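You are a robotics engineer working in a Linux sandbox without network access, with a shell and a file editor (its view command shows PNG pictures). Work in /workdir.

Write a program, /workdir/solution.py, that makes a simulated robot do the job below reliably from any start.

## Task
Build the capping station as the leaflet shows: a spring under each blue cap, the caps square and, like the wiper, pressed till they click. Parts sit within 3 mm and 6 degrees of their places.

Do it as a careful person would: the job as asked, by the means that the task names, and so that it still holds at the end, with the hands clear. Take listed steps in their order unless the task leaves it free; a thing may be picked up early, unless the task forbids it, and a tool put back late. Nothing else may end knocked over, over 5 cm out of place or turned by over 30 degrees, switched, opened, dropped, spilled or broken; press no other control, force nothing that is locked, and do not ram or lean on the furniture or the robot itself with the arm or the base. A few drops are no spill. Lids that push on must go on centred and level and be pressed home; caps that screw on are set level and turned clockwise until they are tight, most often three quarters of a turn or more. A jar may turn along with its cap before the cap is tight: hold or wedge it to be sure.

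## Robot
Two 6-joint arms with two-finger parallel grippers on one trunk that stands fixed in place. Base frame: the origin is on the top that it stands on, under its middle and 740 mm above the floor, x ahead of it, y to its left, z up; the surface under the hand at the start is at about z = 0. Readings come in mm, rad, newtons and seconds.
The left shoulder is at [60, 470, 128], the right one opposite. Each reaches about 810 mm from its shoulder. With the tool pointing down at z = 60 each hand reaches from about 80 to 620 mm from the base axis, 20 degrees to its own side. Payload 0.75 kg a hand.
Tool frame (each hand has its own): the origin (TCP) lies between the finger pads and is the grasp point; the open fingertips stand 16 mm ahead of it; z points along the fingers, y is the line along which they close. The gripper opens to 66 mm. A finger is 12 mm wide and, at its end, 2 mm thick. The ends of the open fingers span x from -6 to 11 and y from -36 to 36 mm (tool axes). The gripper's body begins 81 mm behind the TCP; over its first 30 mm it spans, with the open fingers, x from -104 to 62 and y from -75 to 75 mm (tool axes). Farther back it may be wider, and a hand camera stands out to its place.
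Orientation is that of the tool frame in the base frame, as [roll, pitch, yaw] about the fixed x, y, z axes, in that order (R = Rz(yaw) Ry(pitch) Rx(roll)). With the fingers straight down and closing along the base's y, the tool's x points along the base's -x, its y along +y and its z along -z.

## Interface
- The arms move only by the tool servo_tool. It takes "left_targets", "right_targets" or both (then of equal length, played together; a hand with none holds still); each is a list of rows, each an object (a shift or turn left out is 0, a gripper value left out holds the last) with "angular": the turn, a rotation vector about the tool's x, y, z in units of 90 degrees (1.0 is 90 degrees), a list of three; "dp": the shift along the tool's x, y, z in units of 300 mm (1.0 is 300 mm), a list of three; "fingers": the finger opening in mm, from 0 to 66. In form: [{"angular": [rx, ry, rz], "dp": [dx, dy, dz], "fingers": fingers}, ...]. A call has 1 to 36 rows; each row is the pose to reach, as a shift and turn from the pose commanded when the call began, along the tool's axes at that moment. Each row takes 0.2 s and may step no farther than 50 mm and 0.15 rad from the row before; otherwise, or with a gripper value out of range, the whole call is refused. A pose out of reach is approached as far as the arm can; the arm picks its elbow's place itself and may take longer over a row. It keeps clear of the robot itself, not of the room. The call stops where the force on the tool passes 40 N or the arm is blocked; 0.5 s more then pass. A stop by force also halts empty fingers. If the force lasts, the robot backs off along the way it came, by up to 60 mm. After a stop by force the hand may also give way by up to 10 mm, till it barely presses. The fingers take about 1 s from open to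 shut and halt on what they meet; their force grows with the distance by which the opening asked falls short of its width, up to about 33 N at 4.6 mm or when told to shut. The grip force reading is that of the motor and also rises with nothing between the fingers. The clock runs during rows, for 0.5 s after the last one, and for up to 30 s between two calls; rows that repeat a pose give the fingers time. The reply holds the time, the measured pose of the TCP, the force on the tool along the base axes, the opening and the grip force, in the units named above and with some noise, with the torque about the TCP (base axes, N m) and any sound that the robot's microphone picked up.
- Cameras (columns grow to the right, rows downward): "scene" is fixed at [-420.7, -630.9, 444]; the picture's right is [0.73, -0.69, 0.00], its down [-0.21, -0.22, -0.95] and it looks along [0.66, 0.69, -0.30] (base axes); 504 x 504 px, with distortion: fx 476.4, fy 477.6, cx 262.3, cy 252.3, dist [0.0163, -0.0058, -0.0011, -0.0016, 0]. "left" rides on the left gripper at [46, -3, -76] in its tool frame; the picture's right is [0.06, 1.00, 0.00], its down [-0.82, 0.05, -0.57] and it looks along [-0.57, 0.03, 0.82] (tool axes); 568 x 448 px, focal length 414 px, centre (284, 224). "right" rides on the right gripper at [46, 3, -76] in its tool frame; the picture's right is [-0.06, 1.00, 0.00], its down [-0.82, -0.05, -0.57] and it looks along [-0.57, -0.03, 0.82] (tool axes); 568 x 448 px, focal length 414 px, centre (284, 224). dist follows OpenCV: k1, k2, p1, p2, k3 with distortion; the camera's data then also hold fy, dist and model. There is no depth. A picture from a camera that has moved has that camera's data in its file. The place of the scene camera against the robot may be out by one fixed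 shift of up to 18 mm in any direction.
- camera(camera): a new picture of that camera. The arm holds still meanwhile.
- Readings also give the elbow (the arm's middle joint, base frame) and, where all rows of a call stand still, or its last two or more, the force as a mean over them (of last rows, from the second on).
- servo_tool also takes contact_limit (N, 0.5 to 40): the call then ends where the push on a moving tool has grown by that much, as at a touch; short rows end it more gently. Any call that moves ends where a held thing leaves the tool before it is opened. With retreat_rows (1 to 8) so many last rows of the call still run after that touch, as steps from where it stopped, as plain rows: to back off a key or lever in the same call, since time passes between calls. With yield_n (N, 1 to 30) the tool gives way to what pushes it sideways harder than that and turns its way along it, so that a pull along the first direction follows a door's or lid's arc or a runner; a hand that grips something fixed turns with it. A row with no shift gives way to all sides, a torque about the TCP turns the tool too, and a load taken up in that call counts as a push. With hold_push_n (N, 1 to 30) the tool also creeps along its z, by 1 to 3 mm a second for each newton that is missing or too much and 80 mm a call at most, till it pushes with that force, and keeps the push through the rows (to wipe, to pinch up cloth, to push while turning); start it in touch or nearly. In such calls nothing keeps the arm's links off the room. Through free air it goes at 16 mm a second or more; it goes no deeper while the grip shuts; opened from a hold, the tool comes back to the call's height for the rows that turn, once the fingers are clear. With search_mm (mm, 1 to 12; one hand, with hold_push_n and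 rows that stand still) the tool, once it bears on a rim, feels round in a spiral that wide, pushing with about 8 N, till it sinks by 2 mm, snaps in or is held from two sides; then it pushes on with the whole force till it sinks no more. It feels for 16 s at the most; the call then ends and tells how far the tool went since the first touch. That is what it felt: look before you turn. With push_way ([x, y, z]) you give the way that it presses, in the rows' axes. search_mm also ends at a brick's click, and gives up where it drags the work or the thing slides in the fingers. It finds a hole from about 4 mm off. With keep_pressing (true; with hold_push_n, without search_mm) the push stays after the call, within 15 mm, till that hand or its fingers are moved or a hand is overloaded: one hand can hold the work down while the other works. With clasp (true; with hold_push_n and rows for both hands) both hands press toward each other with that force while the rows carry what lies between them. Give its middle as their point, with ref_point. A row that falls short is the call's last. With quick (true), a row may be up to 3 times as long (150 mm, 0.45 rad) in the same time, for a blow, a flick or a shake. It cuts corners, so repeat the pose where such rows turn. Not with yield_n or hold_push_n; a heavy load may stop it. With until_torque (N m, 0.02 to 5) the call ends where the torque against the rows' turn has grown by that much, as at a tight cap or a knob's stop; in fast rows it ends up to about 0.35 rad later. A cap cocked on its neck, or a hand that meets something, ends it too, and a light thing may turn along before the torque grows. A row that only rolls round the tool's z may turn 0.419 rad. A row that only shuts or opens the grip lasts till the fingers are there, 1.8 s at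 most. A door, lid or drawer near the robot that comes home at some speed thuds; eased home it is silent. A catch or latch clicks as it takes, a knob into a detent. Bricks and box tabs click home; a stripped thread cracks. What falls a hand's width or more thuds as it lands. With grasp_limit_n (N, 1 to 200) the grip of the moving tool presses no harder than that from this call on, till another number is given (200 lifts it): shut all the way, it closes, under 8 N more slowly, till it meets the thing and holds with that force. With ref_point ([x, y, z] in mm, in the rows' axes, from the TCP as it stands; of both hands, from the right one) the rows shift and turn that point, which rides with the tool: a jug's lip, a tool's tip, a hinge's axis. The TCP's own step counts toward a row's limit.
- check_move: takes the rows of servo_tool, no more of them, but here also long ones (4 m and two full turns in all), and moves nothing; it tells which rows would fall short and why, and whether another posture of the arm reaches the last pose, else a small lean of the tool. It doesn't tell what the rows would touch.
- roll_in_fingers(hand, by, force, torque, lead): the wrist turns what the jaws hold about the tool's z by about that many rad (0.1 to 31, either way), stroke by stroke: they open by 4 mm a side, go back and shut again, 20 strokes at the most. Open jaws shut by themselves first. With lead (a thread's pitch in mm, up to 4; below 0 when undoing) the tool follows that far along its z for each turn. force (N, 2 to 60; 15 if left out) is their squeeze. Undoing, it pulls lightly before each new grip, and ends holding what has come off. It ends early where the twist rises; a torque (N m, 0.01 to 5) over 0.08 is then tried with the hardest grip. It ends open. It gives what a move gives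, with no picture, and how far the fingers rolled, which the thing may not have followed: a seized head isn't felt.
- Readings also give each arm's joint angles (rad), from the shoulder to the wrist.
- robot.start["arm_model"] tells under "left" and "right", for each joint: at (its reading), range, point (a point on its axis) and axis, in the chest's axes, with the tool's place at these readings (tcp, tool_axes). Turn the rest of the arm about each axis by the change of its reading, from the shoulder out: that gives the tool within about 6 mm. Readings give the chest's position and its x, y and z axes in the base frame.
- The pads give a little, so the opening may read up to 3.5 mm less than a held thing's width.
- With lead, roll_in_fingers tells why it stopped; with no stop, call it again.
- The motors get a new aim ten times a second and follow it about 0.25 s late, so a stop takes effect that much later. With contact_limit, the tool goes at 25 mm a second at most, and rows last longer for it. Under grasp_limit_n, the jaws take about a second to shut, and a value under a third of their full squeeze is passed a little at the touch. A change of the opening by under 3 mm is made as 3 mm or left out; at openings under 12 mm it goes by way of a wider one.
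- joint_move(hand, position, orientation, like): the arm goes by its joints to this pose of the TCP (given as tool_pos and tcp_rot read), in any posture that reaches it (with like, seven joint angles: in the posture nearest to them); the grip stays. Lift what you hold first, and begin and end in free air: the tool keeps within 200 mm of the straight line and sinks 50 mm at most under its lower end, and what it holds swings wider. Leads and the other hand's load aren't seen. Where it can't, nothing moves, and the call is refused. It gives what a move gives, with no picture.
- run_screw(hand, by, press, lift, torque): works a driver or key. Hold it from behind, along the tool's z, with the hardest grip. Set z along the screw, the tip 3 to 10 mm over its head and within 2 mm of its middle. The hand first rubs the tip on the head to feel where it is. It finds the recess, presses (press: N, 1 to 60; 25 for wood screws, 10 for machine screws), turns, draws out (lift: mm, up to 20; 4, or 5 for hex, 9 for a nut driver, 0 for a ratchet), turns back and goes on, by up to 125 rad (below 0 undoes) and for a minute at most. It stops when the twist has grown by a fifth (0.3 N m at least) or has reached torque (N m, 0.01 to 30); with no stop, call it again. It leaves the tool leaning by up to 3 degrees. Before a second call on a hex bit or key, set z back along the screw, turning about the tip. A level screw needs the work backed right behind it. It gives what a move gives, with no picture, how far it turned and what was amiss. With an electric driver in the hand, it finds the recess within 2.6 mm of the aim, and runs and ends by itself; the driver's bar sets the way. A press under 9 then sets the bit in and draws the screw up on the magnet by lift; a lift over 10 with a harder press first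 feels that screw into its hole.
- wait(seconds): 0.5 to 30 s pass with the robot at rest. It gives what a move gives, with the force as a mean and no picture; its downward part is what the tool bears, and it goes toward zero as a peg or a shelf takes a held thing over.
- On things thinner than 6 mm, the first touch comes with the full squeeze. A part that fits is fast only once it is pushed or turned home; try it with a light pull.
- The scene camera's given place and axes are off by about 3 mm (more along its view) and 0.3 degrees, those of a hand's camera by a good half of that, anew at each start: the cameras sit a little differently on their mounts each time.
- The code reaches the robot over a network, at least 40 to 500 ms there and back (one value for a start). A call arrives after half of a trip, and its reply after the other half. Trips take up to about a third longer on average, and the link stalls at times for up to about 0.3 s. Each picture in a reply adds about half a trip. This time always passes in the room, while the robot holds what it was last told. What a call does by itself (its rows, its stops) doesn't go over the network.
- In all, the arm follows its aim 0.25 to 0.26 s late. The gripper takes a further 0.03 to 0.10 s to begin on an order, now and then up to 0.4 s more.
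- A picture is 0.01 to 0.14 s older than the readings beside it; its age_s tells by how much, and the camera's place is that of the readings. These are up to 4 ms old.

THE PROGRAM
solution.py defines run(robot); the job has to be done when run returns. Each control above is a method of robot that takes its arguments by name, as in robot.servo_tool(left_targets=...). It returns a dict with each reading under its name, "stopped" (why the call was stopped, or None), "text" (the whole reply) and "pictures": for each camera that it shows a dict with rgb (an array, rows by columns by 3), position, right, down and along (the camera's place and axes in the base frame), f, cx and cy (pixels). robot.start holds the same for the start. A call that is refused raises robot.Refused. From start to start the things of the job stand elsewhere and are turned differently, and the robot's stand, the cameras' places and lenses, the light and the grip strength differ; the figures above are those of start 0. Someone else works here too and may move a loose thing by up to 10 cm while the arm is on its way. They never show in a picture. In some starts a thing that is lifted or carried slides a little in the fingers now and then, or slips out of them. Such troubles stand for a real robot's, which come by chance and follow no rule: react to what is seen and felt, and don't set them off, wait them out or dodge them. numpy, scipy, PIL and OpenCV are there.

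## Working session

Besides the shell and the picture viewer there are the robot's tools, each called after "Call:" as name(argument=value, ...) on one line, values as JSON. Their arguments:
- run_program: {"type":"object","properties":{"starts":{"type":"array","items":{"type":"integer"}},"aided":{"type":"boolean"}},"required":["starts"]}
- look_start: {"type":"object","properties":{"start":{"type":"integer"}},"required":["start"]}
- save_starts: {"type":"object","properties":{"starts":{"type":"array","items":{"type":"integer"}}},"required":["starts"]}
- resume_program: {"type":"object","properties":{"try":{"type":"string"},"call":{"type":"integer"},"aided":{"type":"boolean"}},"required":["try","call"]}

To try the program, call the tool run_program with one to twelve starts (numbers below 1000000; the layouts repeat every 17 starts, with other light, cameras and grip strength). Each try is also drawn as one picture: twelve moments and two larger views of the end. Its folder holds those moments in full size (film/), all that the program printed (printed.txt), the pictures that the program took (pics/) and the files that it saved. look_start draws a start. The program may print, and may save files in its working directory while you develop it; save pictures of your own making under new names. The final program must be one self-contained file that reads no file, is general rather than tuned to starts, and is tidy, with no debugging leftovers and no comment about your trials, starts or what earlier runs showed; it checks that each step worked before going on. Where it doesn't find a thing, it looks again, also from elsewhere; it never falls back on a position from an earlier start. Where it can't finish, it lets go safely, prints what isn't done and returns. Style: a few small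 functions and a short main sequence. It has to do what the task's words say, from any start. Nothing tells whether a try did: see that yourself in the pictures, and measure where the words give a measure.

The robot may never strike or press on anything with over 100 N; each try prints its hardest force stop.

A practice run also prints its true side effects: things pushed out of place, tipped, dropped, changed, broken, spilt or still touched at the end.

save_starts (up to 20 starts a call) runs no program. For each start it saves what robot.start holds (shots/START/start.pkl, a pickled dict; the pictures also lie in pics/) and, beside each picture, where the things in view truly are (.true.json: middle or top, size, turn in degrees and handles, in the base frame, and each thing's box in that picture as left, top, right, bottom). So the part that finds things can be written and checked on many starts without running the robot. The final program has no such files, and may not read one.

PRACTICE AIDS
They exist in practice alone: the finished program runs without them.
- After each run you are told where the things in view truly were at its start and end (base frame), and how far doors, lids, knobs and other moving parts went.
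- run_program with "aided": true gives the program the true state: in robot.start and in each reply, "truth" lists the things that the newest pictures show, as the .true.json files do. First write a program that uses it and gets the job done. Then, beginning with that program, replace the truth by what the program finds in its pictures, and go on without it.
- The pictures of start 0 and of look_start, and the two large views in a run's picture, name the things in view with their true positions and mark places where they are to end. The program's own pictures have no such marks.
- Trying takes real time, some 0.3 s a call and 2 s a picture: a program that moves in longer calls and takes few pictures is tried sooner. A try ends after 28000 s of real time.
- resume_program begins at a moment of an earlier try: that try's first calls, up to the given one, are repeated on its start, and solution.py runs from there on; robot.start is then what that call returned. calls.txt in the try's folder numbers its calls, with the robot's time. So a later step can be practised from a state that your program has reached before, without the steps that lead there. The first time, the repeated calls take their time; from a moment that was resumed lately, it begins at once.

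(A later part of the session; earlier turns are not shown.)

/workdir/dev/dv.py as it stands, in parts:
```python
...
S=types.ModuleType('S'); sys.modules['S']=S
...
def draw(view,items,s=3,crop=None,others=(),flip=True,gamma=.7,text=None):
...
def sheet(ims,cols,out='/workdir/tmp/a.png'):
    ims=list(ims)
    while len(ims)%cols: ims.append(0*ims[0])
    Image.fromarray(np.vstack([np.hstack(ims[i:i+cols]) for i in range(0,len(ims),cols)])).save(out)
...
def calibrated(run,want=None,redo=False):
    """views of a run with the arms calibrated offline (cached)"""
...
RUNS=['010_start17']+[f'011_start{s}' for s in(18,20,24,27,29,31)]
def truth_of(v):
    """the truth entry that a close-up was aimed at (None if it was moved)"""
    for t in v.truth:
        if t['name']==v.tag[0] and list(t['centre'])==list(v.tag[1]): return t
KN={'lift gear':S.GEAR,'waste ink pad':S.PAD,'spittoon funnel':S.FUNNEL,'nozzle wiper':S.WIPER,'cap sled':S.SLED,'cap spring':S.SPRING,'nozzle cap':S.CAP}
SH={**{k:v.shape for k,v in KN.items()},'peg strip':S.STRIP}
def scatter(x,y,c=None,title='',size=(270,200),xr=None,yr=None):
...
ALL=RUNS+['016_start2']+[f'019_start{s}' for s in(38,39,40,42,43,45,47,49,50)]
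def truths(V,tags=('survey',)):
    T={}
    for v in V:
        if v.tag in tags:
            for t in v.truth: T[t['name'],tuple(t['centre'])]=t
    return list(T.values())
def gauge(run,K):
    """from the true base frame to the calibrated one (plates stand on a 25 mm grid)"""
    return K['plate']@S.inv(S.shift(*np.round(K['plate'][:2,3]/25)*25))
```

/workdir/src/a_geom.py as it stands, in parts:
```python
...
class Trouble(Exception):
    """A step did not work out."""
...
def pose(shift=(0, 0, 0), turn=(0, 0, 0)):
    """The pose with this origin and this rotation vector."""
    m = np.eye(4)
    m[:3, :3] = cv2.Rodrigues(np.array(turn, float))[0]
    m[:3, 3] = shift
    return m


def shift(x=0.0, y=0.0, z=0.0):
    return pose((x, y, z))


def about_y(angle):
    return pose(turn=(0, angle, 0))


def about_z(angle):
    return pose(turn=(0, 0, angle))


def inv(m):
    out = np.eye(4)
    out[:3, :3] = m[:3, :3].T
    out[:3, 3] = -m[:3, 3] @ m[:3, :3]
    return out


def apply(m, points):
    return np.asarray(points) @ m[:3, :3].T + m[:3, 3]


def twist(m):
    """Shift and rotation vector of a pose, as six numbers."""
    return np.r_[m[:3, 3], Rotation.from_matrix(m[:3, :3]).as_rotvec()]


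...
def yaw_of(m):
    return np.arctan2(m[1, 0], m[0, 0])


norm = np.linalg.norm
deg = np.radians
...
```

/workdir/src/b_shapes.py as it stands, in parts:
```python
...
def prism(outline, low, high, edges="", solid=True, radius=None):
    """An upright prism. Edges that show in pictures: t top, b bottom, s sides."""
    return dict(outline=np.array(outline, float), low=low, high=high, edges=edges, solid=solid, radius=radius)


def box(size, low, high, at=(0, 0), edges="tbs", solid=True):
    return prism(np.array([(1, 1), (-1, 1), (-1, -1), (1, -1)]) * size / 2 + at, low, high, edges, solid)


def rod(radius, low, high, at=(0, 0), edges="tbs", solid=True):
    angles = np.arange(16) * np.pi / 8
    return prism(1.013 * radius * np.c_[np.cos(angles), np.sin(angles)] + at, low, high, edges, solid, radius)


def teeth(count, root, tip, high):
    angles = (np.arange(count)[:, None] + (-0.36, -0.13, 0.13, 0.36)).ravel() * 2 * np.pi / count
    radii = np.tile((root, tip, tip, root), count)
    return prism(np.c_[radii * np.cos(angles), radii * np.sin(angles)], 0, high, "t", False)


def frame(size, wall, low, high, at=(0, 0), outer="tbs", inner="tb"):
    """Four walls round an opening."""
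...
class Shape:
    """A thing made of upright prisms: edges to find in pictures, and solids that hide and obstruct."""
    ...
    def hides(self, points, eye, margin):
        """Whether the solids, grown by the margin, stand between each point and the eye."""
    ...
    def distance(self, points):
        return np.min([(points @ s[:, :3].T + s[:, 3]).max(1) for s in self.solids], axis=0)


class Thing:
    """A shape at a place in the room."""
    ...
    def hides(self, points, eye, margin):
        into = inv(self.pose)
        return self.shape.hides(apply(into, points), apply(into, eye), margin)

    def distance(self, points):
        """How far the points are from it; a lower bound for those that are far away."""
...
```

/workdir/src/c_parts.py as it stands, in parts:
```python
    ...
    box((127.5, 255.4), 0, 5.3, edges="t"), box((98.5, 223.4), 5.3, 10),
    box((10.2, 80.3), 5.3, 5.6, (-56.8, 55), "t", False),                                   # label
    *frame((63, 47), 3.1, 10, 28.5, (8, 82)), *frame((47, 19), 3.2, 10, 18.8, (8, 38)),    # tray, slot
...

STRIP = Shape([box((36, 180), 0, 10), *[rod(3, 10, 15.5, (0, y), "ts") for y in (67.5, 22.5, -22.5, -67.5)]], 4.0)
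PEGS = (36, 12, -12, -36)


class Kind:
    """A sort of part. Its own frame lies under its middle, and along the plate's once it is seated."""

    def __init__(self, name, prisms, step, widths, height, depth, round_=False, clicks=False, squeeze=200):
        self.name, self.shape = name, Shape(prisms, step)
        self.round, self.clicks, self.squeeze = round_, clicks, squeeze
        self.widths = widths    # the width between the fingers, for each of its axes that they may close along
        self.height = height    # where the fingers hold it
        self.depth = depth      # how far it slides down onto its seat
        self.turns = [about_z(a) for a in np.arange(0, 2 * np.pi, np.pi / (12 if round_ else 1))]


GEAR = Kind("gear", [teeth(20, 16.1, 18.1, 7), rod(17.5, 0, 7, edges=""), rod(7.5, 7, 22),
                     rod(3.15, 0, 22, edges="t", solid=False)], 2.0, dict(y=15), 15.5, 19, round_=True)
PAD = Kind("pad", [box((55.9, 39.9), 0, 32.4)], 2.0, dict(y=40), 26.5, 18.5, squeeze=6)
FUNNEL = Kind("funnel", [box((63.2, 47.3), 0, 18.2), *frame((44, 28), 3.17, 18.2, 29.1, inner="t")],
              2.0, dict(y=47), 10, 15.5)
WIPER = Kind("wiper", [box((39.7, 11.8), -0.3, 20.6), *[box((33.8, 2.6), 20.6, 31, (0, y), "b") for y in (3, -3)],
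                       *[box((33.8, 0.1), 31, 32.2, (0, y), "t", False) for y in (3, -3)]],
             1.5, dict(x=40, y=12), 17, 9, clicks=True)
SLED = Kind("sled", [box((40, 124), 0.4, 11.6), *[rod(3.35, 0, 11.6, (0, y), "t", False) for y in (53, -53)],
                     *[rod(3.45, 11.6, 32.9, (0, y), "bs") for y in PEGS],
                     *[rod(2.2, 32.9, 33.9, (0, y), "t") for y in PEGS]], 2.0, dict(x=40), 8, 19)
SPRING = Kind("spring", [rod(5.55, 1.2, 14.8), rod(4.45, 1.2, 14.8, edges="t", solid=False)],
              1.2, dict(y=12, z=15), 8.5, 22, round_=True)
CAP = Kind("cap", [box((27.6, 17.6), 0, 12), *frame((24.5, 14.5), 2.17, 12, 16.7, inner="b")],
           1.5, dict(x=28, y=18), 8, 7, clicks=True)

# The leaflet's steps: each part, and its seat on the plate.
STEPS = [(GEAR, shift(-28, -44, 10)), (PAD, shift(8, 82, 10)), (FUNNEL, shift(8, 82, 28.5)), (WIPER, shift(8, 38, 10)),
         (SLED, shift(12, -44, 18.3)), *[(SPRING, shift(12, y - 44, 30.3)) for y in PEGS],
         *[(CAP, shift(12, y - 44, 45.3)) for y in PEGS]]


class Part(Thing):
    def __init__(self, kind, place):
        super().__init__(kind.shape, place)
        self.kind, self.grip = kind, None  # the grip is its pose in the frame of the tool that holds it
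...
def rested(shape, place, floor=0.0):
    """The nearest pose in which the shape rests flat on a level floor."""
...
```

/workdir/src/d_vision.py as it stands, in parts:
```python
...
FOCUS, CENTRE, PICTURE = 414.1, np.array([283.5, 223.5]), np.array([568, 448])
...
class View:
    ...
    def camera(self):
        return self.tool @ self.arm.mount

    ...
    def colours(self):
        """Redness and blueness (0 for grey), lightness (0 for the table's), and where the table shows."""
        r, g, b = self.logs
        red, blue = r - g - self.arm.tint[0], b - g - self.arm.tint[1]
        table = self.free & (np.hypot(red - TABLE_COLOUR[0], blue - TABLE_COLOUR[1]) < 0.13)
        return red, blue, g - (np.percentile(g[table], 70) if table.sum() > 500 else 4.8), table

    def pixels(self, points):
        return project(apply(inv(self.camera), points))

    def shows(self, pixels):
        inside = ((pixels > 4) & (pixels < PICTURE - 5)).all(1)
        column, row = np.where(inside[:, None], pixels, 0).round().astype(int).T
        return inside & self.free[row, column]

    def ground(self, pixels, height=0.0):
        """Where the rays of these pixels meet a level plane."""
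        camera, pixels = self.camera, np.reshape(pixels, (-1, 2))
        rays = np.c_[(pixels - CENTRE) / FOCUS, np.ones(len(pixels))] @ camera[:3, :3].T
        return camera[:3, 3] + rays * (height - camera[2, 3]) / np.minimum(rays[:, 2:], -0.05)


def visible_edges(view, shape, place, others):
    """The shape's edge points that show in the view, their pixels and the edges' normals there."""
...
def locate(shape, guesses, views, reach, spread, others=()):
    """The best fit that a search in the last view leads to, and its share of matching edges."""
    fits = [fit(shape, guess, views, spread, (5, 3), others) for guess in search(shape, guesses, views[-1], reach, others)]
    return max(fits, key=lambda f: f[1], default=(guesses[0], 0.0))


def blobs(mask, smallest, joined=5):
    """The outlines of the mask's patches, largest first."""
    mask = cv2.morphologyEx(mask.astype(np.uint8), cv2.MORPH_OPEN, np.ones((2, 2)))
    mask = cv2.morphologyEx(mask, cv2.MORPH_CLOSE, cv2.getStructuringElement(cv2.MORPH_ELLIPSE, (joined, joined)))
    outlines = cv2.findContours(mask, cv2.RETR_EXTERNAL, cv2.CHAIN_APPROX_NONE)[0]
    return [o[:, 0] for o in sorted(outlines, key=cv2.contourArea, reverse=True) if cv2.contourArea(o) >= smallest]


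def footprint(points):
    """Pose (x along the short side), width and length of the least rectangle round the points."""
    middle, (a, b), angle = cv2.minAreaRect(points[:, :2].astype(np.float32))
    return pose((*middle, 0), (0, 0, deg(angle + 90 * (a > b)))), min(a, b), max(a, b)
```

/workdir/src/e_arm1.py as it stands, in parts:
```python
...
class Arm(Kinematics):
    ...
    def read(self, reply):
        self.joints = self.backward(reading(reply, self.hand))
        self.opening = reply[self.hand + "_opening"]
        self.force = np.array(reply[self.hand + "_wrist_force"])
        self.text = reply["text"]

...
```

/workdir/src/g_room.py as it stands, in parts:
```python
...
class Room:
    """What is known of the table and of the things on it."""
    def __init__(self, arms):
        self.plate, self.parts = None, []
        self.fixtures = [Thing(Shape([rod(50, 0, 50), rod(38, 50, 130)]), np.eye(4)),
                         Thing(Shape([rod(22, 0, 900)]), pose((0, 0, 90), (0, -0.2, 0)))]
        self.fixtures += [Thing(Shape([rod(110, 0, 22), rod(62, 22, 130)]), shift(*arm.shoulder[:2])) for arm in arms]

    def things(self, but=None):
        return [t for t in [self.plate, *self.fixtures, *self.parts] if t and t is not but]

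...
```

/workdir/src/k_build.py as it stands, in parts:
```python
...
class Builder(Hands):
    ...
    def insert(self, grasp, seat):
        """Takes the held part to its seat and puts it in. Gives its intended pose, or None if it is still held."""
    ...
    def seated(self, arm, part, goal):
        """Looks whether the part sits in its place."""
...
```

View /workdir/tmp/a.png

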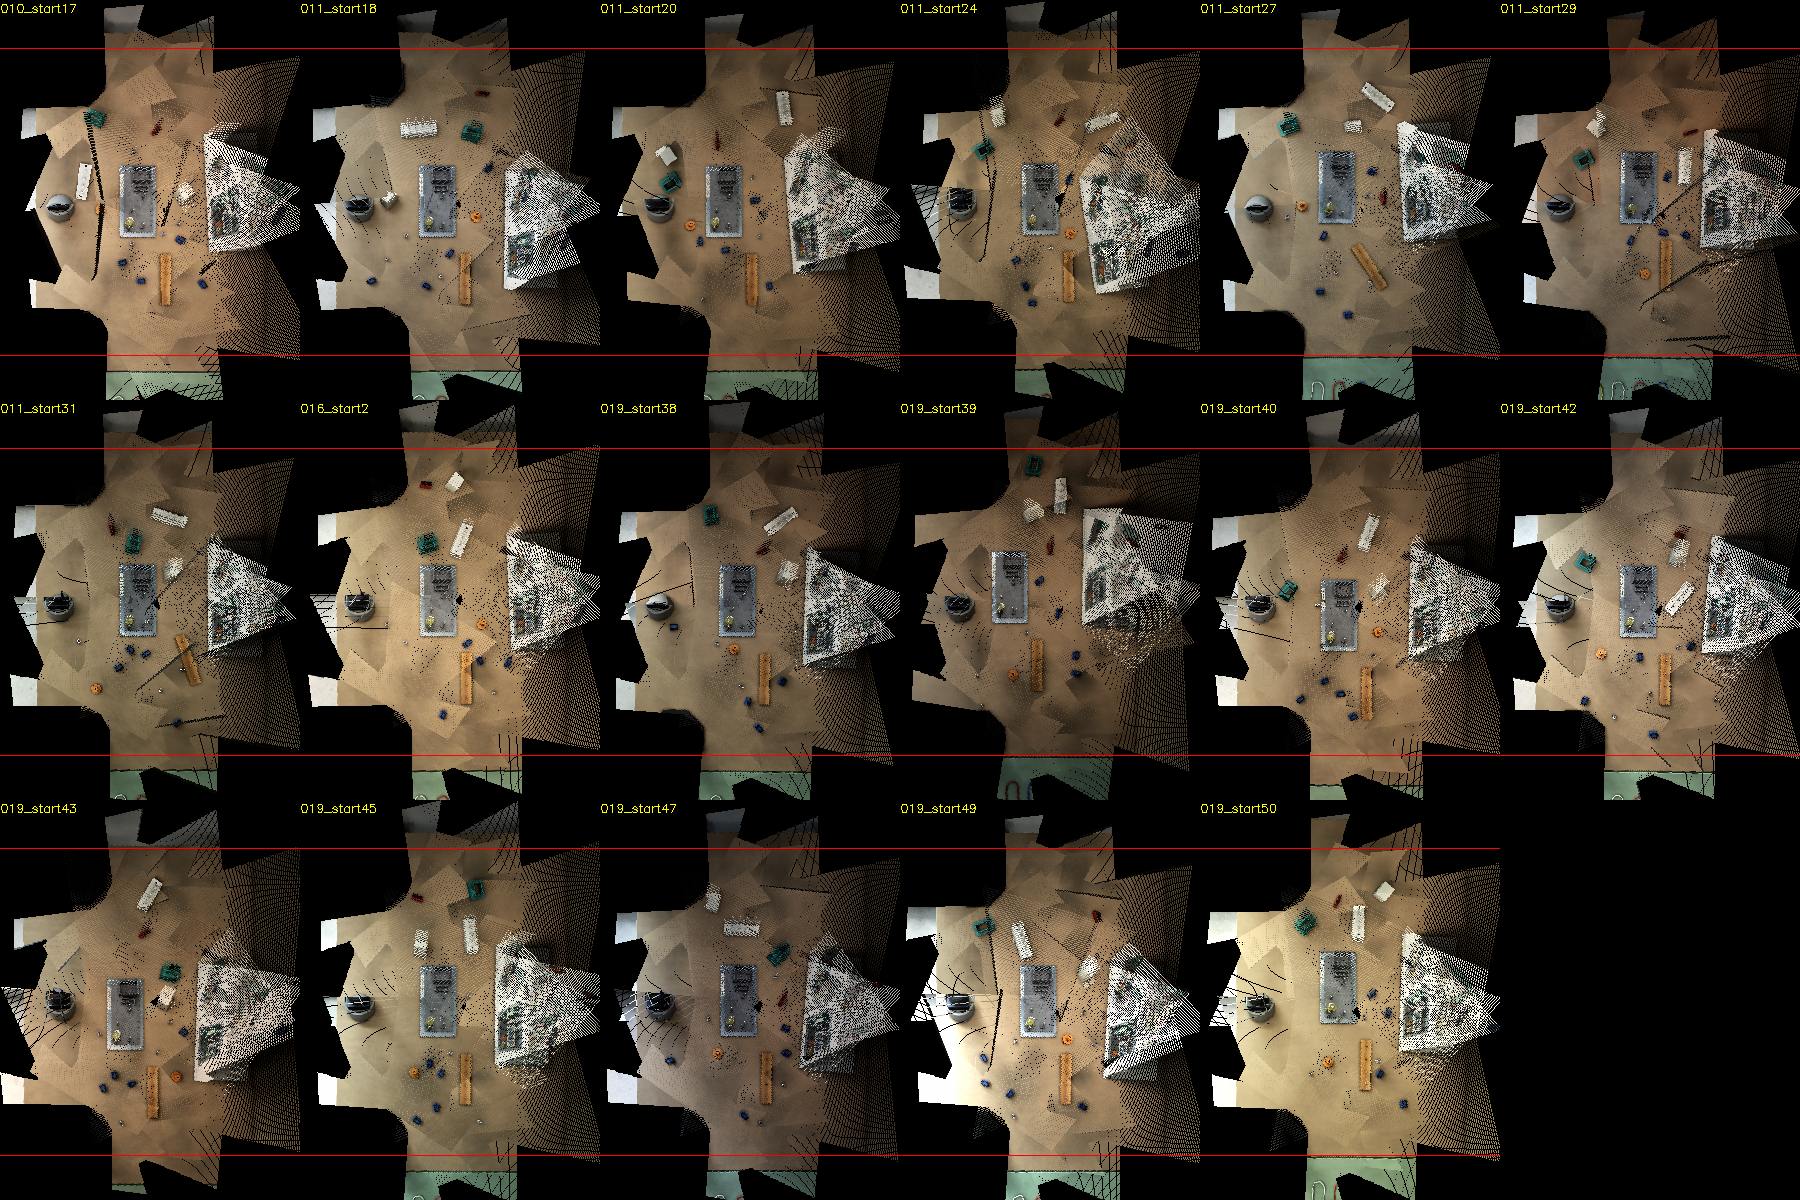

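```bash
cd /workdir && python - <<'E'
s=open('src/c_parts.py').read()
a=s.index('STRIP = Shape'); b=s.index("# The leaflet's steps")
s=s[:a]+'''PEGS = (36, 12, -12, -36)
LEAFLET_WIDTH, LEAFLET_SECTION = 420, [(0, 0), (194, 0), (141, 265)]

# Colours, as the least and the greatest redness, blueness and lightness. Steel is told by its glints instead.
ORANGE, RED = ((0.28, -9, -2), (9, -0.42, 9)), ((0.5, -0.42, -9), (9, 9, 9))
TEAL, BLUE = ((-9, -9, -9), (-0.4, 0.15, 9)), ((-9, 0.28, -9), (-0.1, 9, 9))
WHITE, STEEL = ((-0.08, -0.14, 0.12), (0.1, 0.04, 9)), None


class Kind:
    """A sort of part. Its own frame lies under its middle, and along the plate's once it is seated."""

    def __init__(self, name, colour, shape, widths, height=0, depth=0, round_=False, clicks=False, squeeze=200):
        self.name, self.colour, self.shape = name, colour, shape
        self.round, self.clicks, self.squeeze = round_, clicks, squeeze
        self.widths = widths    # the width between the fingers, for each of its axes that they may close along
        self.height = height    # where the fingers hold it
        self.depth = depth      # how far it slides down onto its seat
        self.turns = [about_z(a) for a in np.arange(0, 2 * np.pi, np.pi / (12 if round_ else 1))]


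GEAR = Kind("gear", ORANGE, Shape([teeth(20, 16.1, 18.1, 7), rod(17.5, 0, 7, edges=""), rod(7.5, 7, 22),
                                   rod(3.15, 0, 22, edges="t", solid=False)]), dict(y=15), 15.5, 19, round_=True)
PAD = Kind("pad", WHITE, Shape([box((55.9, 39.9), 0, 32.4)]), dict(y=40), 26.5, 18.5, squeeze=6)
FUNNEL = Kind("funnel", TEAL, Shape([box((63.2, 47.3), 0, 18.2), *frame((44, 28), 3.17, 18.2, 29.1, inner="t")]),
              dict(y=47), 10, 15.5)
WIPER = Kind("wiper", RED, Shape([box((39.7, 11.8), -0.3, 20.6),
                                  *[box((33.8, 2.6), 20.6, 31, (0, y), "b") for y in (3, -3)],
                                  *[box((33.8, 0.1), 31, 32.2, (0, y), "t", False) for y in (3, -3)]], 1.5),
             dict(x=40, y=12), 17, 9, clicks=True)
SLED = Kind("sled", WHITE, Shape([box((40, 124), 0.4, 11.6), *[rod(3.35, 0, 11.6, (0, y), "t", False) for y in (53, -53)],
                                  *[rod(3.45, 11.6, 32.9, (0, y), "bs") for y in PEGS],
                                  *[rod(2.2, 32.9, 33.9, (0, y), "t") for y in PEGS]]), dict(x=40), 8, 19)
SPRING = Kind("spring", STEEL, Shape([rod(5.55, 1.2, 14.8), rod(4.45, 1.2, 14.8, edges="t", solid=False)], 1.2),
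              dict(y=12, z=15), 8.5, 22, round_=True)
CAP = Kind("cap", BLUE, Shape([box((27.6, 17.6), 0, 12), *frame((24.5, 14.5), 2.17, 12, 16.7, inner="b")], 1.5),
           dict(x=28, y=18), 8, 7, clicks=True)
STRIP = Kind("peg strip", ORANGE, Shape([box((36, 180), 0, 10),
                                         *[rod(3, 10, 15.5, (0, y), "ts") for y in (67.5, 22.5, -22.5, -67.5)]], 4.0), {})
KINDS = GEAR, STRIP, PAD, FUNNEL, WIPER, SLED, CAP, SPRING

'''+s[b:]
s=s.replace('box((10.2, 80.3), 5.3, 5.6, (-56.8, 55), "t", False),                                   # label','box((10.2, 80.3), 5.3, 5.6, (-56.8, 55), "t"),                                          # label')
open('src/c_parts.py','w').write(s)
E
cat > src/h_detect.py <<'E'


# ---------------------------------------------------------------- finding things in pictures

GRID = np.mgrid[1:PICTURE[1]:3, 1:PICTURE[0]:3][::-1].transpose(1, 2, 0)
Hint = collections.namedtuple("Hint", "spot size")


def coloured(view, colour):
    return view.free & (cv2.inRange(np.dstack(view.colours[:3]), *colour) > 0)


def find_sides(views):
    """The least and the greatest y of the table."""
    tops = [cv2.erode(view.colours[3].astype(np.uint8), np.ones((9, 9)))[1::3, 1::3] > 0 for view in views]
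    return np.percentile(np.vstack([view.ground(GRID[top]) for view, top in zip(views, tops)])[:, 1], (0.1, 99.9))


def find_leaflet(views, plate):
    """The leaflet's stand, from the white sheet's lower edge: the one edge that all views put in the same place."""
    points = np.vstack([np.zeros((0, 3))] + [view.ground(outline[view.shows(outline + 6) & view.shows(outline - 6)])
                                            for view in views for outline in blobs(coloured(view, WHITE), 5000, 9)])
    points = points[(points[:, 0] > plate[0, 3] + 90) & (points[:, 0] < 800)]
    votes = [(np.convolve(np.histogram(apply(about_z(-yaw), points)[:, 0], 1000, (0, 1000))[0], np.ones(5), "same"), yaw)
             for yaw in deg(np.arange(-25, 25, 0.5))]
    counts, yaw = max(votes, key=lambda vote: vote[0].max())
    if counts.max() < 150:
        raise Trouble("the leaflet was not found")
    edge = apply(inv(about_z(yaw) @ shift(counts.argmax())), points)
    right, left = np.percentile(edge[abs(edge[:, 0]) < 3, 1], (0.5, 99.5))
    half = max(LEAFLET_WIDTH - (left - right) / 2, (left - right) / 2)
    return Thing(Shape([prism(LEAFLET_SECTION, -half, half)]),
                 about_z(yaw) @ pose((counts.argmax() - 2, (left + right) / 2, 0), (np.pi / 2, 0, 0)))


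def unexplained(view, room, rim):
    """Where the view shows the table, the plate's flat faces but for so much of its rim, or something unknown."""
    points, eye = view.ground(GRID), view.camera[:3, 3]
    raised = Shape(room.plate.shape.prisms[2:] + frame((127.5, 255.4), rim, 0, 5.3) + frame((98.5, 223.4), 0.1, 5.3, 10))
    free = (points[:, 0] > -30) & (points[:, 1] > room.sides[0] + 8) & (norm(points - eye, axis=1) < 600)
    for thing, margin in [(Thing(raised, room.plate.pose), 1.5), *[(t, 3.5) for t in room.fixtures + room.parts]]:
        free[free] = ~thing.hides(points[free], eye, margin)
    free = np.kron(free.reshape(GRID.shape[:2]), np.ones((3, 3), np.uint8))
    return cv2.erode(view.free & free[:PICTURE[1], :PICTURE[0]], np.ones((3, 3)), borderValue=0) > 0


def hints(view, room, colour):
    """Where the view shows something of this colour that is not yet known."""
    scale = FOCUS / (1.1 * view.camera[2, 3])
    if colour is STEEL:
        light = np.log(cv2.GaussianBlur(view.rgb.mean(2, dtype=np.float32), (0, 0), 0.5) + 12)
        glints = cv2.morphologyEx(light, cv2.MORPH_TOPHAT, cv2.getStructuringElement(cv2.MORPH_ELLIPSE, (5, 5)))
        glints = cv2.GaussianBlur((glints - 0.08).clip(0, 0.25) * unexplained(view, room, 0.1), (0, 0), 3.3 * scale)
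        rows, columns = np.nonzero((glints > 0.027) & (glints == cv2.dilate(glints, np.ones((int(16 * scale),) * 2))))
        return [Hint(spot, 15) for spot in view.ground(np.c_[columns, rows], 10)]
    mask = coloured(view, colour) & unexplained(view, room, 14.5)
    found = [footprint(view.ground(outline, 10))
             for outline in blobs(mask, (300 if colour is WHITE else 50) * scale ** 2, 2 * int(2.5 * scale) + 1)]
    return [Hint(place[:3, 3] + (0, 0, 10), length) for place, _, length in found if length < 230]


def identify(kinds, hint, views, others):
    """The part that best explains what the views show at the hint, and its share of matching edges."""
    best = -np.inf, None, 0.0
    pixel = views[-1].pixels(hint.spot)
    for kind, flip in itertools.product(kinds, FLIPS):
        lying = rested(kind.shape, flip)
        middle = apply(lying, kind.shape.middle)
        middle, spot = middle * (1, 1, 0), views[-1].ground(pixel, middle[2])[0] * (1, 1, 0)
        yaws = np.arange(0, np.pi * (2 - abs(flip[2, 2])), 4 / norm(kind.shape.size))
        guesses = [pose(spot, (0, 0, yaw)) @ pose(-middle) @ lying for yaw in yaws]
        up = abs(flip[2, :3])
        place, match = locate(kind.shape, guesses, views, 22, np.r_[4 - 3 * up, 0.01 + 0.15 * up], others)
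        edges = sum(len(visible_edges(view, kind.shape, place, others)[0]) for view in views) * kind.shape.step
        score = (match - 0.3) * edges ** 0.25
        print("   ", kind.name, up, round(match, 2), round(score, 2))
        if score > best[0]:
            best = score, Part(kind, place), match
    return best[1:]
E
cat >> src/c_parts.py <<'E'


FLIPS = np.eye(4), about_y(np.pi / 2), pose(turn=(np.pi / 2, 0, 0)), about_y(np.pi)
E
python - <<'E'
s=open('/workdir/src/g_room.py').read()
s=s.replace('''    def things(self, but=None):''','''    def enclose(self, sides, leaflet):
        """Adds the leaflet, the wall behind it and the wall at the table's left side."""
        self.sides = sides
        self.fixtures += [leaflet, Thing(Shape([box((100, 3000), 0, 900)]), shift(leaflet.middle[0] + 150)),
                          Thing(Shape([box((3000, 100), 0, 900)]), shift(0, sides[1] + 45))]

    def near(self, spot, distance, but=None):
        return [thing for thing in self.things(but) if thing.distance(spot)[0] < distance]

    def things(self, but=None):''').replace("self.plate, self.parts = None, []","self.plate, self.sides, self.parts = None, None, []")
open('/workdir/src/g_room.py','w').write(s)
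s=open('/workdir/dev/dv.py').read()
s=s.replace("'peg strip':S.STRIP}","'peg strip':S.STRIP.shape}\nKA={**KN,'peg strip':S.STRIP}")
s+='''def room_of(arms,V,K):
    r=S.Room(list(arms.values())); r.plate=S.Thing(S.PLATE,K['plate']); sv=[v for v in V if v.tag=='survey']
    r.enclose(S.find_sides(sv),S.find_leaflet(sv,K['plate'])); return r
def tpose(G,t):
    P=S.pose([*t['centre'][:2],t['foot_top_z'][0]],(0,0,np.radians(t['yaw']+90)))
    if t['tilt']>45: P=S.pose(t['centre'],(0,0,np.radians(t['yaw'])))@S.about_y(np.pi/2)@S.pose(-SH[t['name']].middle)
    return G@P
'''
open('/workdir/dev/dv.py','w').write(s)
E
cat > tmp/t33.py <<'E'
# leaflet and hints on all layouts
import sys,time; sys.path.insert(0,'/workdir/dev')
from dv import *
for run in ALL[int(sys.argv[1])::2]:
    arms,V,K=calibrated(run,lambda v:v.tag in('survey','plate')); G=gauge(run,K); T=truths(V); leaf=[t for t in T if 'leaf' in t['name']][0]
    t0=time.time(); room=room_of(arms,V,K); L=room.fixtures[-3]; P=inv(tpose(G,leaf))@L.pose
    out=f"{run} sides {room.sides.round()} leaf {P[:2,3].round()} {np.degrees(yaw_of(P)):.1f} w{L.shape.size[2]:.0f}"
    T=[t for t in T if t is not leaf]; false=[]; off=[]
    for col in dict.fromkeys(k.colour for k in KINDS):
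        want=[t for t in T if KA[t['name']].colour is col]
        for v in V:
            for h in hints(v,room,col):
                d=[Thing(SH[t['name']],tpose(G,t)).distance(h.spot)[0] for t in want]
                if d and min(d)<12:
                    t=want.pop(int(np.argmin(d))); room.parts.append(Part(KA[t['name']],tpose(G,t))); off.append(min(d))
                else: false.append(([k.name for k in KINDS if k.colour is col][0],v.n,len(want),h.spot[:2].round().tolist(),round(h.size)))
        for t in want: out+=f"\n   MISSED {t['name']} {t['centre']}"
    print(out,round(time.time()-t0),'\n   false',false,flush=True)
E
(python tmp/t33.py 0 > tmp/o0.txt 2>&1 &  python tmp/t33.py 1 > tmp/o1.txt 2>&1; wait); cat tmp/o0.txt tmp/o1.txt | cut -c1-420
```

```text
Traceback (most recent call last):
  File "/workdir/tmp/t33.py", line 12, in <module>
    for h in hints(v,room,col):
             ~~~~~^^^^^^^^^^^^
  File "/workdir/src/h_detect.py", line 56, in hints
    mask = coloured(view, colour) & unexplained(view, room, 14.5)
                                    ~~~~~~~~~~~^^^^^^^^^^^^^^^^^^
  File "/workdir/src/h_detect.py", line 44, in unexplained
    return cv2.erode(view.free & free[:PICTURE[1], :PICTURE[0]], np.ones((3, 3)), borderValue=0) > 0
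                     ~~~~~~~~~~^~~~~~~~~~~~~~~~~~~~~~~~~~~~~~~~
ValueError: operands could not be broadcast together with shapes (448,568) (447,567) 
Traceback (most recent call last):
  File "/workdir/tmp/t33.py", line 12, in <module>
    for h in hints(v,room,col):
             ~~~~~^^^^^^^^^^^^
  File "/workdir/src/h_detect.py", line 56, in hints
    mask = coloured(view, colour) & unexplained(view, room, 14.5)
                                    ~~~~~~~~~~~^^^^^^^^^^^^^^^^^^
  File "/workdir/src/h_detect.py", line 44, in unexplained
    return cv2.erode(view.free & free[:PICTURE[1], :PICTURE[0]], np.ones((3, 3)), borderValue=0) > 0
                     ~~~~~~~~~~^~~~~~~~~~~~~~~~~~~~~~~~~~~~~~~~
ValueError: operands could not be broadcast together with shapes (448,568) (447,567) 
```

```bash
cd /workdir && python - <<'E'
s=open('src/h_detect.py').read()
s=s.replace("GRID = np.mgrid[1:PICTURE[1]:3, 1:PICTURE[0]:3][::-1].transpose(1, 2, 0)","GRID = np.mgrid[:PICTURE[1]:2, :PICTURE[0]:2][::-1].transpose(1, 2, 0)")
s=s.replace("[1::3, 1::3]","[::2, ::2]")
s=s.replace("""    free = np.kron(free.reshape(GRID.shape[:2]), np.ones((3, 3), np.uint8))
    return cv2.erode(view.free & free[:PICTURE[1], :PICTURE[0]], np.ones((3, 3)), borderValue=0) > 0""","""    free = view.free & np.kron(free.reshape(GRID.shape[:2]), np.ones((2, 2), np.uint8))
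    return cv2.erode(free, np.ones((3, 3)), borderValue=0) > 0""")
open('src/h_detect.py','w').write(s)
E
export OMP_NUM_THREADS=1 OPENBLAS_NUM_THREADS=1; (python tmp/t33.py 0 > tmp/o0.txt 2>&1 &  python tmp/t33.py 1 > tmp/o1.txt 2>&1; wait); cat tmp/o0.txt tmp/o1.txt | cut -c1-420
```

```text
010_start17 sides [-581.  623.] leaf [-96.  -3.] -0.1 w421 28 
   false [('pad', 42, 0, [257.0, 47.0], 117), ('spring', 9, 4, [298.0, 94.0], 15), ('spring', 11, 3, [274.0, 119.0], 15), ('spring', 15, 0, [298.0, 95.0], 15), ('spring', 39, 0, [274.0, 120.0], 15)]
011_start20 sides [-578.  622.] leaf [-99. 116.] -0.2 w657
   MISSED cap sled [442.0, 358.0, 17.0] 29 
   false [('pad', 42, 1, [201.0, 49.0], 55), ('spring', 11, 2, [224.0, 118.0], 15), ('spring', 15, 0, [249.0, 95.0], 15)]
011_start27 sides [-530.  667.] leaf [-98.  40.] -0.4 w497 23 
   false [('pad', 42, 0, [250.0, 94.0], 110), ('spring', 9, 4, [295.0, 144.0], 15), ('spring', 15, 1, [269.0, 164.0], 15), ('spring', 15, 1, [294.0, 144.0], 15), ('spring', 39, 0, [271.0, 169.0], 15)]
011_start31 sides [-573.  620.] leaf [-96.  -1.] 0.1 w421 33 
   false [('pad', 56, 0, [256.0, 44.0], 108), ('spring', 9, 4, [298.0, 99.0], 15), ('spring', 11, 3, [273.0, 122.0], 15), ('spring', 13, 1, [249.0, 35.0], 15), ('spring', 15, 1, [298.0, 98.0], 15), ('spring', 26, 1, [279.0, 120.0], 15), ('spring', 38, 0, [275.0, 120.0], 15), ('spring', 53, 0, [275.0, 123.0], 15), ('spring', 78, 0, [274.0, 123.0], 15)]
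019_start38 sides [-580.  618.] leaf [-96.  -4.] 0.6 w421 28 
   false [('pad', 44, 0, [245.0, 13.0], 62), ('pad', 44, 0, [244.0, 63.0], 41), ('pad', 44, 0, [282.0, 43.0], 45), ('spring', 13, 2, [273.0, 120.0], 15), ('spring', 17, 0, [298.0, 96.0], 15), ('spring', 41, 0, [272.0, 120.0], 15)]
019_start40 sides [-626.  576.] leaf [-95.   1.] 0.2 w434 27 
   false [('spring', 16, 1, [304.0, 43.0], 15), ('spring', 27, 1, [283.0, 67.0], 15), ('spring', 34, 0, [195.0, 7.0], 15)]
019_start43 sides [-621.  579.] leaf [-97.   7.] -0.6 w422 28 
   false [('pad', 26, 0, [241.0, -54.0], 115), ('pad', 44, 0, [197.0, -10.0], 97), ('pad', 48, 0, [18.0, 72.0], 65), ('spring', 13, 4, [227.0, 72.0], 15), ('spring', 15, 1, [252.0, 47.0], 15), ('spring', 17, 1, [253.0, 48.0], 15), ('spring', 41, 0, [230.0, 73.0], 15), ('spring', 48, 0, [228.0, 73.0], 15)]
019_start47 sides [-576.  624.] leaf [-95.   3.] -0.1 w435 27 
   false [('pad', 13, 0, [97.0, -309.0], 80), ('pad', 15, 0, [-8.0, 99.0], 98), ('pad', 24, 0, [73.0, -199.0], 31), ('pad', 30, 0, [15.0, -168.0], 194), ('pad', 30, 0, [-16.0, -284.0], 24), ('pad', 32, 0, [6.0, -227.0], 198), ('pad', 44, 0, [267.0, 42.0], 79), ('pad', 50, 0, [97.0, -309.0], 135), ('spring', 13, 3, [277.0, 121.0], 15), ('spring', 15, 1, [246.0, 45.0], 15), ('spring', 15, 1, [252.0, 25.0], 15), ('sprin
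019_start50 sides [-530.  669.] leaf [-96.   3.] 0.3 w432 24 
   false [('pad', 44, 0, [257.0, 89.0], 138), ('spring', 9, 4, [300.0, 145.0], 15), ('spring', 17, 0, [299.0, 144.0], 15), ('spring', 28, 0, [280.0, 166.0], 15), ('spring', 41, 0, [277.0, 169.0], 15)]
011_start18 sides [-579.  625.] leaf [-97.   2.] -0.2 w423 29 
   false [('pad', 42, 0, [253.0, 49.0], 108), ('spring', 39, 0, [273.0, 121.0], 15)]
011_start24 sides [-569.  630.] leaf [-97.   2.] 0.9 w422 25 
   false [('pad', 42, 0, [266.0, 43.0], 56), ('spring', 9, 4, [305.0, 102.0], 15), ('spring', 11, 4, [281.0, 126.0], 15), ('spring', 15, 0, [307.0, 102.0], 15), ('spring', 18, 0, [451.0, -294.0], 15), ('spring', 22, 0, [364.0, -53.0], 15), ('spring', 22, 0, [382.0, -29.0], 15), ('spring', 22, 0, [395.0, -12.0], 15), ('spring', 22, 0, [404.0, 2.0], 15), ('spring', 26, 0, [283.0, 125.0], 15), ('spring', 30, 0, [115.0, 
011_start29 sides [-533.  665.] leaf [-96.  -0.] -0.5 w425 30 
   false [('gear', 5, 2, [639.0, 290.0], 102), ('pad', 56, 0, [272.0, 84.0], 27), ('spring', 15, 1, [302.0, 142.0], 15), ('spring', 26, 0, [282.0, 165.0], 15), ('spring', 60, 0, [276.0, 164.0], 15)]
016_start2 sides [-576.  627.] leaf [-96.   1.] 0.2 w426 27 
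   false [('pad', 44, 0, [256.0, 47.0], 113), ('spring', 11, 4, [300.0, 97.0], 15), ('spring', 13, 3, [274.0, 121.0], 15), ('spring', 13, 3, [299.0, 98.0], 15), ('spring', 17, 2, [298.0, 97.0], 15), ('spring', 41, 0, [275.0, 123.0], 15)]
019_start39 sides [-534.  669.] leaf [-98.   2.] -0.9 w423 25 
   false [('gear', 7, 2, [585.0, 387.0], 34), ('gear', 9, 2, [267.0, 514.0], 18), ('spring', 15, 2, [174.0, 167.0], 15), ('spring', 17, 2, [198.0, 146.0], 15)]
019_start42 sides [-581.  620.] leaf [-96.  -2.] -0.3 w422 28 
   false [('pad', 10, 0, [264.0, 26.0], 114), ('pad', 43, 0, [245.0, 33.0], 107), ('spring', 16, 1, [300.0, 94.0], 15), ('spring', 27, 0, [280.0, 116.0], 15), ('spring', 40, 0, [279.0, 119.0], 15), ('spring', 66, 0, [278.0, 118.0], 15)]
019_start45 sides [-580.  623.] leaf [-97.   2.] -0.2 w423 27 
   false [('gear', 9, 2, [415.0, 427.0], 33), ('pad', 15, 0, [-11.0, 72.0], 41), ('pad', 44, 0, [261.0, 38.0], 116), ('spring', 13, 3, [275.0, 119.0], 15), ('spring', 17, 1, [300.0, 95.0], 15), ('spring', 41, 0, [276.0, 120.0], 15)]
019_start49 sides [-578.  621.] leaf [-96.   4.] -0.5 w427 28 
   false [('pad', 13, 0, [85.0, -318.0], 49), ('pad', 24, 0, [87.0, -242.0], 35), ('pad', 32, 0, [26.0, -246.0], 139), ('pad', 44, 0, [261.0, 49.0], 121), ('pad', 48, 0, [42.0, 58.0], 41), ('pad', 50, 0, [70.0, -312.0], 141), ('spring', 11, 4, [300.0, 96.0], 15), ('spring', 13, 2, [275.0, 119.0], 15), ('spring', 17, 0, [299.0, 96.0], 15), ('spring', 41, 0, [277.0, 119.0], 15)]
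```

```bash
cd /workdir && python - <<'E'
s=open('src/h_detect.py').read()
s=s.replace("view.rgb.mean(2, dtype=np.float32)","view.rgb.min(2).astype(np.float32)")
old=s[s.index("    edge = apply(inv(about_z(yaw) @ shift(counts.argmax())), points)"):s.index("def unexplained")]
new='''    edge = apply(inv(about_z(yaw) @ shift(counts.argmax())), points)
    seen = np.histogram(edge[abs(edge[:, 0]) < 3, 1], 300, (-600, 600))[0] > 0
    cover = np.convolve(seen, np.ones(LEAFLET_WIDTH // 4), "same")
    middles = 4 * np.nonzero(cover >= cover.max() - 1)[0] - 598
    half = (LEAFLET_WIDTH + np.ptp(middles)) / 2
    return Thing(Shape([prism(LEAFLET_SECTION, -half, half)]),
                 about_z(yaw) @ pose((counts.argmax() - 2, middles.mean(), 0), (np.pi / 2, 0, 0)))


'''
s=s.replace(old,new)
open('src/h_detect.py','w').write(s)
E
export OMP_NUM_THREADS=1 OPENBLAS_NUM_THREADS=1; sed -i "s/print(out,round(time.time()-t0),'\\\\n   false',false,flush=True)/print(out,round(time.time()-t0),[f[:1]+f[3:4] for f in false if f[2]>0],len(false),flush=True)/" tmp/t33.py; (python tmp/t33.py 0 > tmp/o0.txt 2>&1 &  python tmp/t33.py 1 > tmp/o1.txt 2>&1; wait); cat tmp/o0.txt tmp/o1.txt | cut -c1-300
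cat > tmp/t34.py <<'E'
# identify on close-ups
import sys,time; sys.path.insert(0,'/workdir/dev')
from dv import *
import io,contextlib
for run in RUNS[int(sys.argv[1])::2]:
    arms,V,K=calibrated(run); G=gauge(run,K); room=room_of(arms,V,K); T=[t for t in truths(V) if 'leaf' not in t['name']]
    groups={}
    for v in V:
        if isinstance(v.tag,tuple) and truth_of(v): groups.setdefault((v.arm.hand,v.tag[0],tuple(v.tag[1])),[]).append(v)
    for (h,name,c),vs in groups.items():
        if len(vs)<2 or len(sys.argv)>2 and sys.argv[2] not in name: continue
        t=truth_of(vs[0]); P=tpose(G,t); kind=KA[name]; t0=time.time()
        room.parts=[Part(KA[u['name']],tpose(G,u)) for u in T if u['centre']!=t['centre'] and 'spring' not in u['name'] and kind is SPRING]
        hs=[sorted(hints(v,room,kind.colour),key=lambda h:norm(h.spot-P[:3,3]))[:1] for v in vs]
        if not hs[-1] or norm(hs[-1][0].spot[:2]-t['centre'][:2])>40: print(run,h,name,c,'NO HINT',hs); continue
        f=io.StringIO()
        with contextlib.redirect_stdout(f): part,match=identify([k for k in KINDS if k.colour is kind.colour],hs[-1][0],vs,room.near(hs[-1][0].spot,80))
        e=part.middle-apply(P,kind.shape.middle); yaw=(np.degrees(yaw_of(inv(P)@part.pose))+90)%180-90
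        ok=part.kind is kind and abs(abs(part.pose[2,2])-abs(P[2,2]))<.3 and (part.pose[2,2]>-.5 or kind in(PAD,SPRING)) and norm(e)<3 and (kind.round or abs(yaw)<3) and match>.6
        print('ok ' if ok else 'BAD',run,h,name,c,part.kind.name,round(match,2),e,round(yaw,1),f'{time.time()-t0:.1f}s',' '.join(' '.join(l.split()[-2:])+' |' for l in f.getvalue().splitlines()),flush=True)
E
(python tmp/t34.py 0 > tmp/o0.txt 2>&1 &  python tmp/t34.py 1 > tmp/o1.txt 2>&1; wait); cat tmp/o0.txt tmp/o1.txt > tmp/o.txt; grep -c ^ok tmp/o.txt; grep -v ^ok tmp/o.txt | cut -c1-230 | head -50
```

```text
010_start17 sides [-581.  623.] leaf [-97.  -6.] -0.1 w440 28 [('spring', [298.0, 95.0]), ('spring', [274.0, 118.0]), ('spring', [300.0, 113.0]), ('spring', [298.0, 95.0])] 11
011_start20 sides [-578.  622.] leaf [-99.  -4.] -0.2 w444 28 [('spring', [224.0, 117.0]), ('spring', [250.0, 112.0])] 7
011_start27 sides [-530.  667.] leaf [-98.  -1.] -0.4 w436 24 [('spring', [295.0, 144.0]), ('spring', [268.0, 165.0]), ('spring', [297.0, 163.0]), ('spring', [294.0, 144.0])] 7
011_start31 sides [-573.  620.] leaf [-96.  -0.] 0.1 w448 33 [('spring', [298.0, 98.0]), ('spring', [273.0, 122.0]), ('spring', [299.0, 116.0]), ('spring', [249.0, 35.0]), ('spring', [298.0, 99.0]), ('spring', [279.0, 120.0])] 17
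019_start38 sides [-580.  618.] leaf [-96.  -7.] 0.6 w440 29 [('spring', [299.0, 114.0]), ('spring', [297.0, 97.0]), ('spring', [274.0, 120.0]), ('spring', [299.0, 114.0])] 12
019_start40 sides [-626.  576.] leaf [-95.   2.] 0.2 w456 27 [('spring', [303.0, 44.0]), ('spring', [283.0, 67.0])] 5
019_start43 sides [-621.  579.] leaf [-97.  10.] -0.6 w440 25 [('spring', [226.0, 71.0]), ('spring', [256.0, 67.0]), ('spring', [253.0, 49.0]), ('spring', [252.0, 47.0]), ('spring', [252.0, 49.0])] 11
019_start47 sides [-576.  624.] leaf [-95.   1.] -0.1 w456 27 [('spring', [302.0, 98.0]), ('spring', [277.0, 120.0]), ('spring', [303.0, 115.0]), ('spring', [246.0, 45.0]), ('spring', [252.0, 25.0]), ('spring', [302.0, 97.0])] 23
019_start50 sides [-530.  669.] leaf [-96.   4.] 0.3 w456 25 [('spring', [300.0, 145.0])] 6
011_start18 sides [-579.  625.] leaf [-97.   4.] -0.2 w444 27 [('spring', [296.0, 96.0])] 6
011_start24 sides [-569.  630.] leaf [-97.   4.] 0.9 w436 27 [('spring', [305.0, 103.0]), ('spring', [281.0, 126.0]), ('spring', [308.0, 120.0])] 28
011_start29 sides [-533.  665.] leaf [-96.  -2.] -0.5 w436 31 [('gear', [656.0, 293.0]), ('spring', [277.0, 164.0]), ('spring', [302.0, 142.0])] 7
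016_start2 sides [-576.  627.] leaf [-96.   1.] 0.2 w452 28 [('spring', [302.0, 116.0]), ('spring', [300.0, 97.0]), ('spring', [275.0, 121.0]), ('spring', [301.0, 115.0]), ('spring', [299.0, 98.0]), ('spring', [298.0, 98.0])] 8
019_start39 sides [-534.  669.] leaf [-98.   0.] -0.9 w436 28 [('gear', [585.0, 387.0]), ('gear', [267.0, 514.0]), ('spring', [601.0, 373.0]), ('spring', [175.0, 167.0]), ('spring', [199.0, 146.0]), ('spring', [198.0, 146.0])] 9
019_start42 sides [-581.  620.] leaf [-96.  -4.] -0.3 w440 26 [('spring', [277.0, 118.0]), ('spring', [304.0, 112.0]), ('spring', [300.0, 94.0])] 10
019_start45 sides [-580.  623.] leaf [-97.   5.] -0.2 w444 28 [('gear', [415.0, 427.0]), ('spring', [276.0, 119.0]), ('spring', [299.0, 96.0])] 7
019_start49 sides [-578.  621.] leaf [-96.   3.] -0.5 w452 26 [('spring', [300.0, 96.0]), ('spring', [275.0, 118.0]), ('spring', [301.0, 113.0])] 15
81
BAD 010_start17 left cap spring (264.0, 204.0, 8.0) spring 0.85 [-2.63  0.49 -1.92] -1.7 0.7s 0.85 2.1 | 0.54 0.88 | 0.59 1.08 | 0.84 1.95 |
BAD 010_start17 right peg strip (375.0, -255.0, 8.0) peg strip 0.57 [-1.85  3.9  -0.48] 0.1 2.4s 0.24 -0.3 | 0.34 0.16 | 0.3 0.0 | 0.23 -0.19 | 0.57 1.67 | 0.29 -0.09 | 0.13 -0.99 | 0.48 0.97 |
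BAD 011_start20 right peg strip (325.0, -255.0, 8.0) peg strip 0.68 [-2.94  0.19 -1.35] 0.0 2.3s 0.22 -0.37 | 0.29 -0.04 | 0.31 0.04 | 0.24 -0.16 | 0.68 2.34 | 0.29 -0.04 | 0.16 -0.69 | 0.59 1.58 |
BAD 011_start27 left waste ink pad (333.0, 298.0, 17.0) pad 0.93 [-3.04  0.25 -0.86] -0.1 3.6s 0.93 3.07 | 0.22 -0.37 | 0.46 0.76 | 0.93 3.07 | 0.13 -1.06 | 0.17 -0.77 | 0.1 -1.07 | 0.39 0.46 |
BAD 011_start27 left cap sled (423.0, 401.0, 17.0) sled 0.93 [-3.3  -0.55 -0.95] -0.5 3.8s 0.41 0.55 | 0.25 -0.22 | 0.43 0.62 | 0.41 0.55 | 0.93 3.95 | 0.29 -0.03 | 0.18 -0.65 | 0.52 1.17 |
BAD 011_start27 right lift gear (154.0, 7.0, 11.0) gear 0.56 [-2.51  0.96 -0.49] 1.6 2.6s 0.56 1.23 | 0.35 0.22 | 0.36 0.24 | 0.0 -0.78 | 0.18 -0.72 | 0.14 -0.96 | 0.28 -0.07 | 0.16 -0.77 |
BAD 011_start27 right nozzle cap (218.0, -297.0, 9.0) cap 0.72 [-3.38 -1.06 -0.5 ] 0.3 0.9s 0.72 2.1 | 0.41 0.53 | 0.5 0.9 | 0.45 0.62 |
BAD 011_start27 right cap spring (273.0, -229.0, 8.0) spring 0.69 [-3.22 -0.65 -1.11] 80.5 0.7s 0.69 1.47 | 0.48 0.65 | 0.44 0.54 | 0.67 1.34 |
BAD 011_start27 right nozzle cap (317.0, -381.0, 9.0) cap 0.81 [-3.29  0.03 -1.18] -0.3 0.8s 0.81 2.54 | 0.45 0.7 | 0.58 1.29 | 0.51 0.88 |
BAD 011_start27 right peg strip (394.0, -209.0, 8.0) peg strip 0.6 [-0.26 -4.02 -0.76] -0.6 2.3s 0.19 -0.51 | 0.34 0.14 | 0.29 -0.06 | 0.0 -0.8 | 0.6 1.81 | 0.34 0.26 | 0.18 -0.58 | 0.5 1.09 |
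BAD 011_start31 left cap sled (392.0, 322.0, 17.0) sled 0.95 [-3.18 -0.08 -0.3 ] -0.1 4.4s 0.27 -0.12 | 0.39 0.45 | 0.34 0.19 | 0.26 -0.19 | 0.95 4.04 | 0.3 -0.02 | 0.19 -0.58 | 0.48 0.92 |
BAD 011_start31 right cap spring (306.0, -56.0, 18.0) spring 0.61 [ -5.92   2.41 -11.03] -60.2 0.7s 0.52 0.74 | 0.0 -0.63 | 0.0 -0.63 | 0.61 0.93 |
BAD 011_start31 right peg strip (453.0, -189.0, 8.0) peg strip 0.62 [-5.24  9.87 -1.25] 0.3 2.8s 0.28 -0.1 | 0.36 0.27 | 0.34 0.16 | 0.22 -0.23 | 0.62 1.93 | 0.46 0.94 | 0.23 -0.38 | 0.5 1.1 |
BAD 011_start18 left cap spring (341.0, 54.0, 14.0) spring 0.71 [-2.04 -0.53 -6.8 ] -11.6 0.7s 0.71 1.47 | 0.59 1.01 | 0.56 0.91 | 0.66 1.21 |
BAD 011_start18 right cap spring (96.0, -182.0, 8.0) spring 0.86 [-2.61 -0.07 -1.5 ] 68.9 0.6s 0.86 2.15 | 0.47 0.6 | 0.53 0.85 | 0.81 1.83 |
BAD 011_start18 right peg strip (375.0, -255.0, 8.0) peg strip 0.62 [-1.52  9.28  0.75] -0.2 2.4s 0.22 -0.37 | 0.3 0.01 | 0.3 0.0 | 0.2 -0.28 | 0.51 1.3 | 0.4 0.64 | 0.21 -0.47 | 0.62 1.76 |
BAD 011_start24 left nozzle wiper (348.0, 303.0, 16.0) wiper 0.8 [-2.99  0.31 -0.46] -0.0 0.9s 0.8 2.66 | 0.42 0.58 | 0.47 0.87 | 0.42 0.54 |
BAD 011_start24 left cap sled (503.0, 300.0, 17.0) sled 0.83 [-2.48 -0.61 -2.07] -0.4 3.6s 0.25 -0.27 | 0.23 -0.35 | 0.32 0.08 | 0.25 -0.27 | 0.83 3.44 | 0.25 -0.33 | 0.16 -0.8 | 0.3 0.0 |
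BAD 011_start29 right cap spring (368.0, -396.0, 8.0) spring 0.84 [-3.23  0.35 -0.7 ] -33.1 0.7s 0.84 2.04 | 0.43 0.48 | 0.46 0.61 | 0.76 1.66 |
BAD 011_start29 right peg strip (375.0, -205.0, 8.0) peg strip 0.61 [-2.62  1.49 -1.02] 0.2 3.0s 0.22 -0.39 | 0.29 -0.03 | 0.31 0.02 | 0.17 -0.37 | 0.61 1.86 | 0.32 0.11 | 0.15 -0.81 | 0.6 1.66 |
```

```bash
cd /workdir && cat > tmp/t35.py <<'E'
import sys,time; sys.path.insert(0,'/workdir/dev')
from dv import *
ims=[]
for run in ['010_start17','011_start31','011_start27']:
    arms,V,K=calibrated(run); G=gauge(run,K)
    vs=[v for v in V if isinstance(v.tag,tuple) and 'strip' in v.tag[0]]; t=truth_of(vs[0])
    P,m=locate(STRIP.shape,[tpose(G,t)],vs,20,(4,4,1,.01,.01,.1)); print(m,twist(inv(tpose(G,t))@P))
    ims+=[draw(v,[(STRIP.shape,P)],s=1) for v in vs]
sheet(ims,3)
E
python tmp/t35.py
```

```text
0.7492877492877493 [-1.84 -0.82 -0.64 -0.    0.01 -0.  ]
0.9255014326647565 [-1.64  1.26 -0.99  0.   -0.    0.  ]
0.5969696969696969 [-2.53 -3.09 -0.79  0.    0.   -0.01]
```

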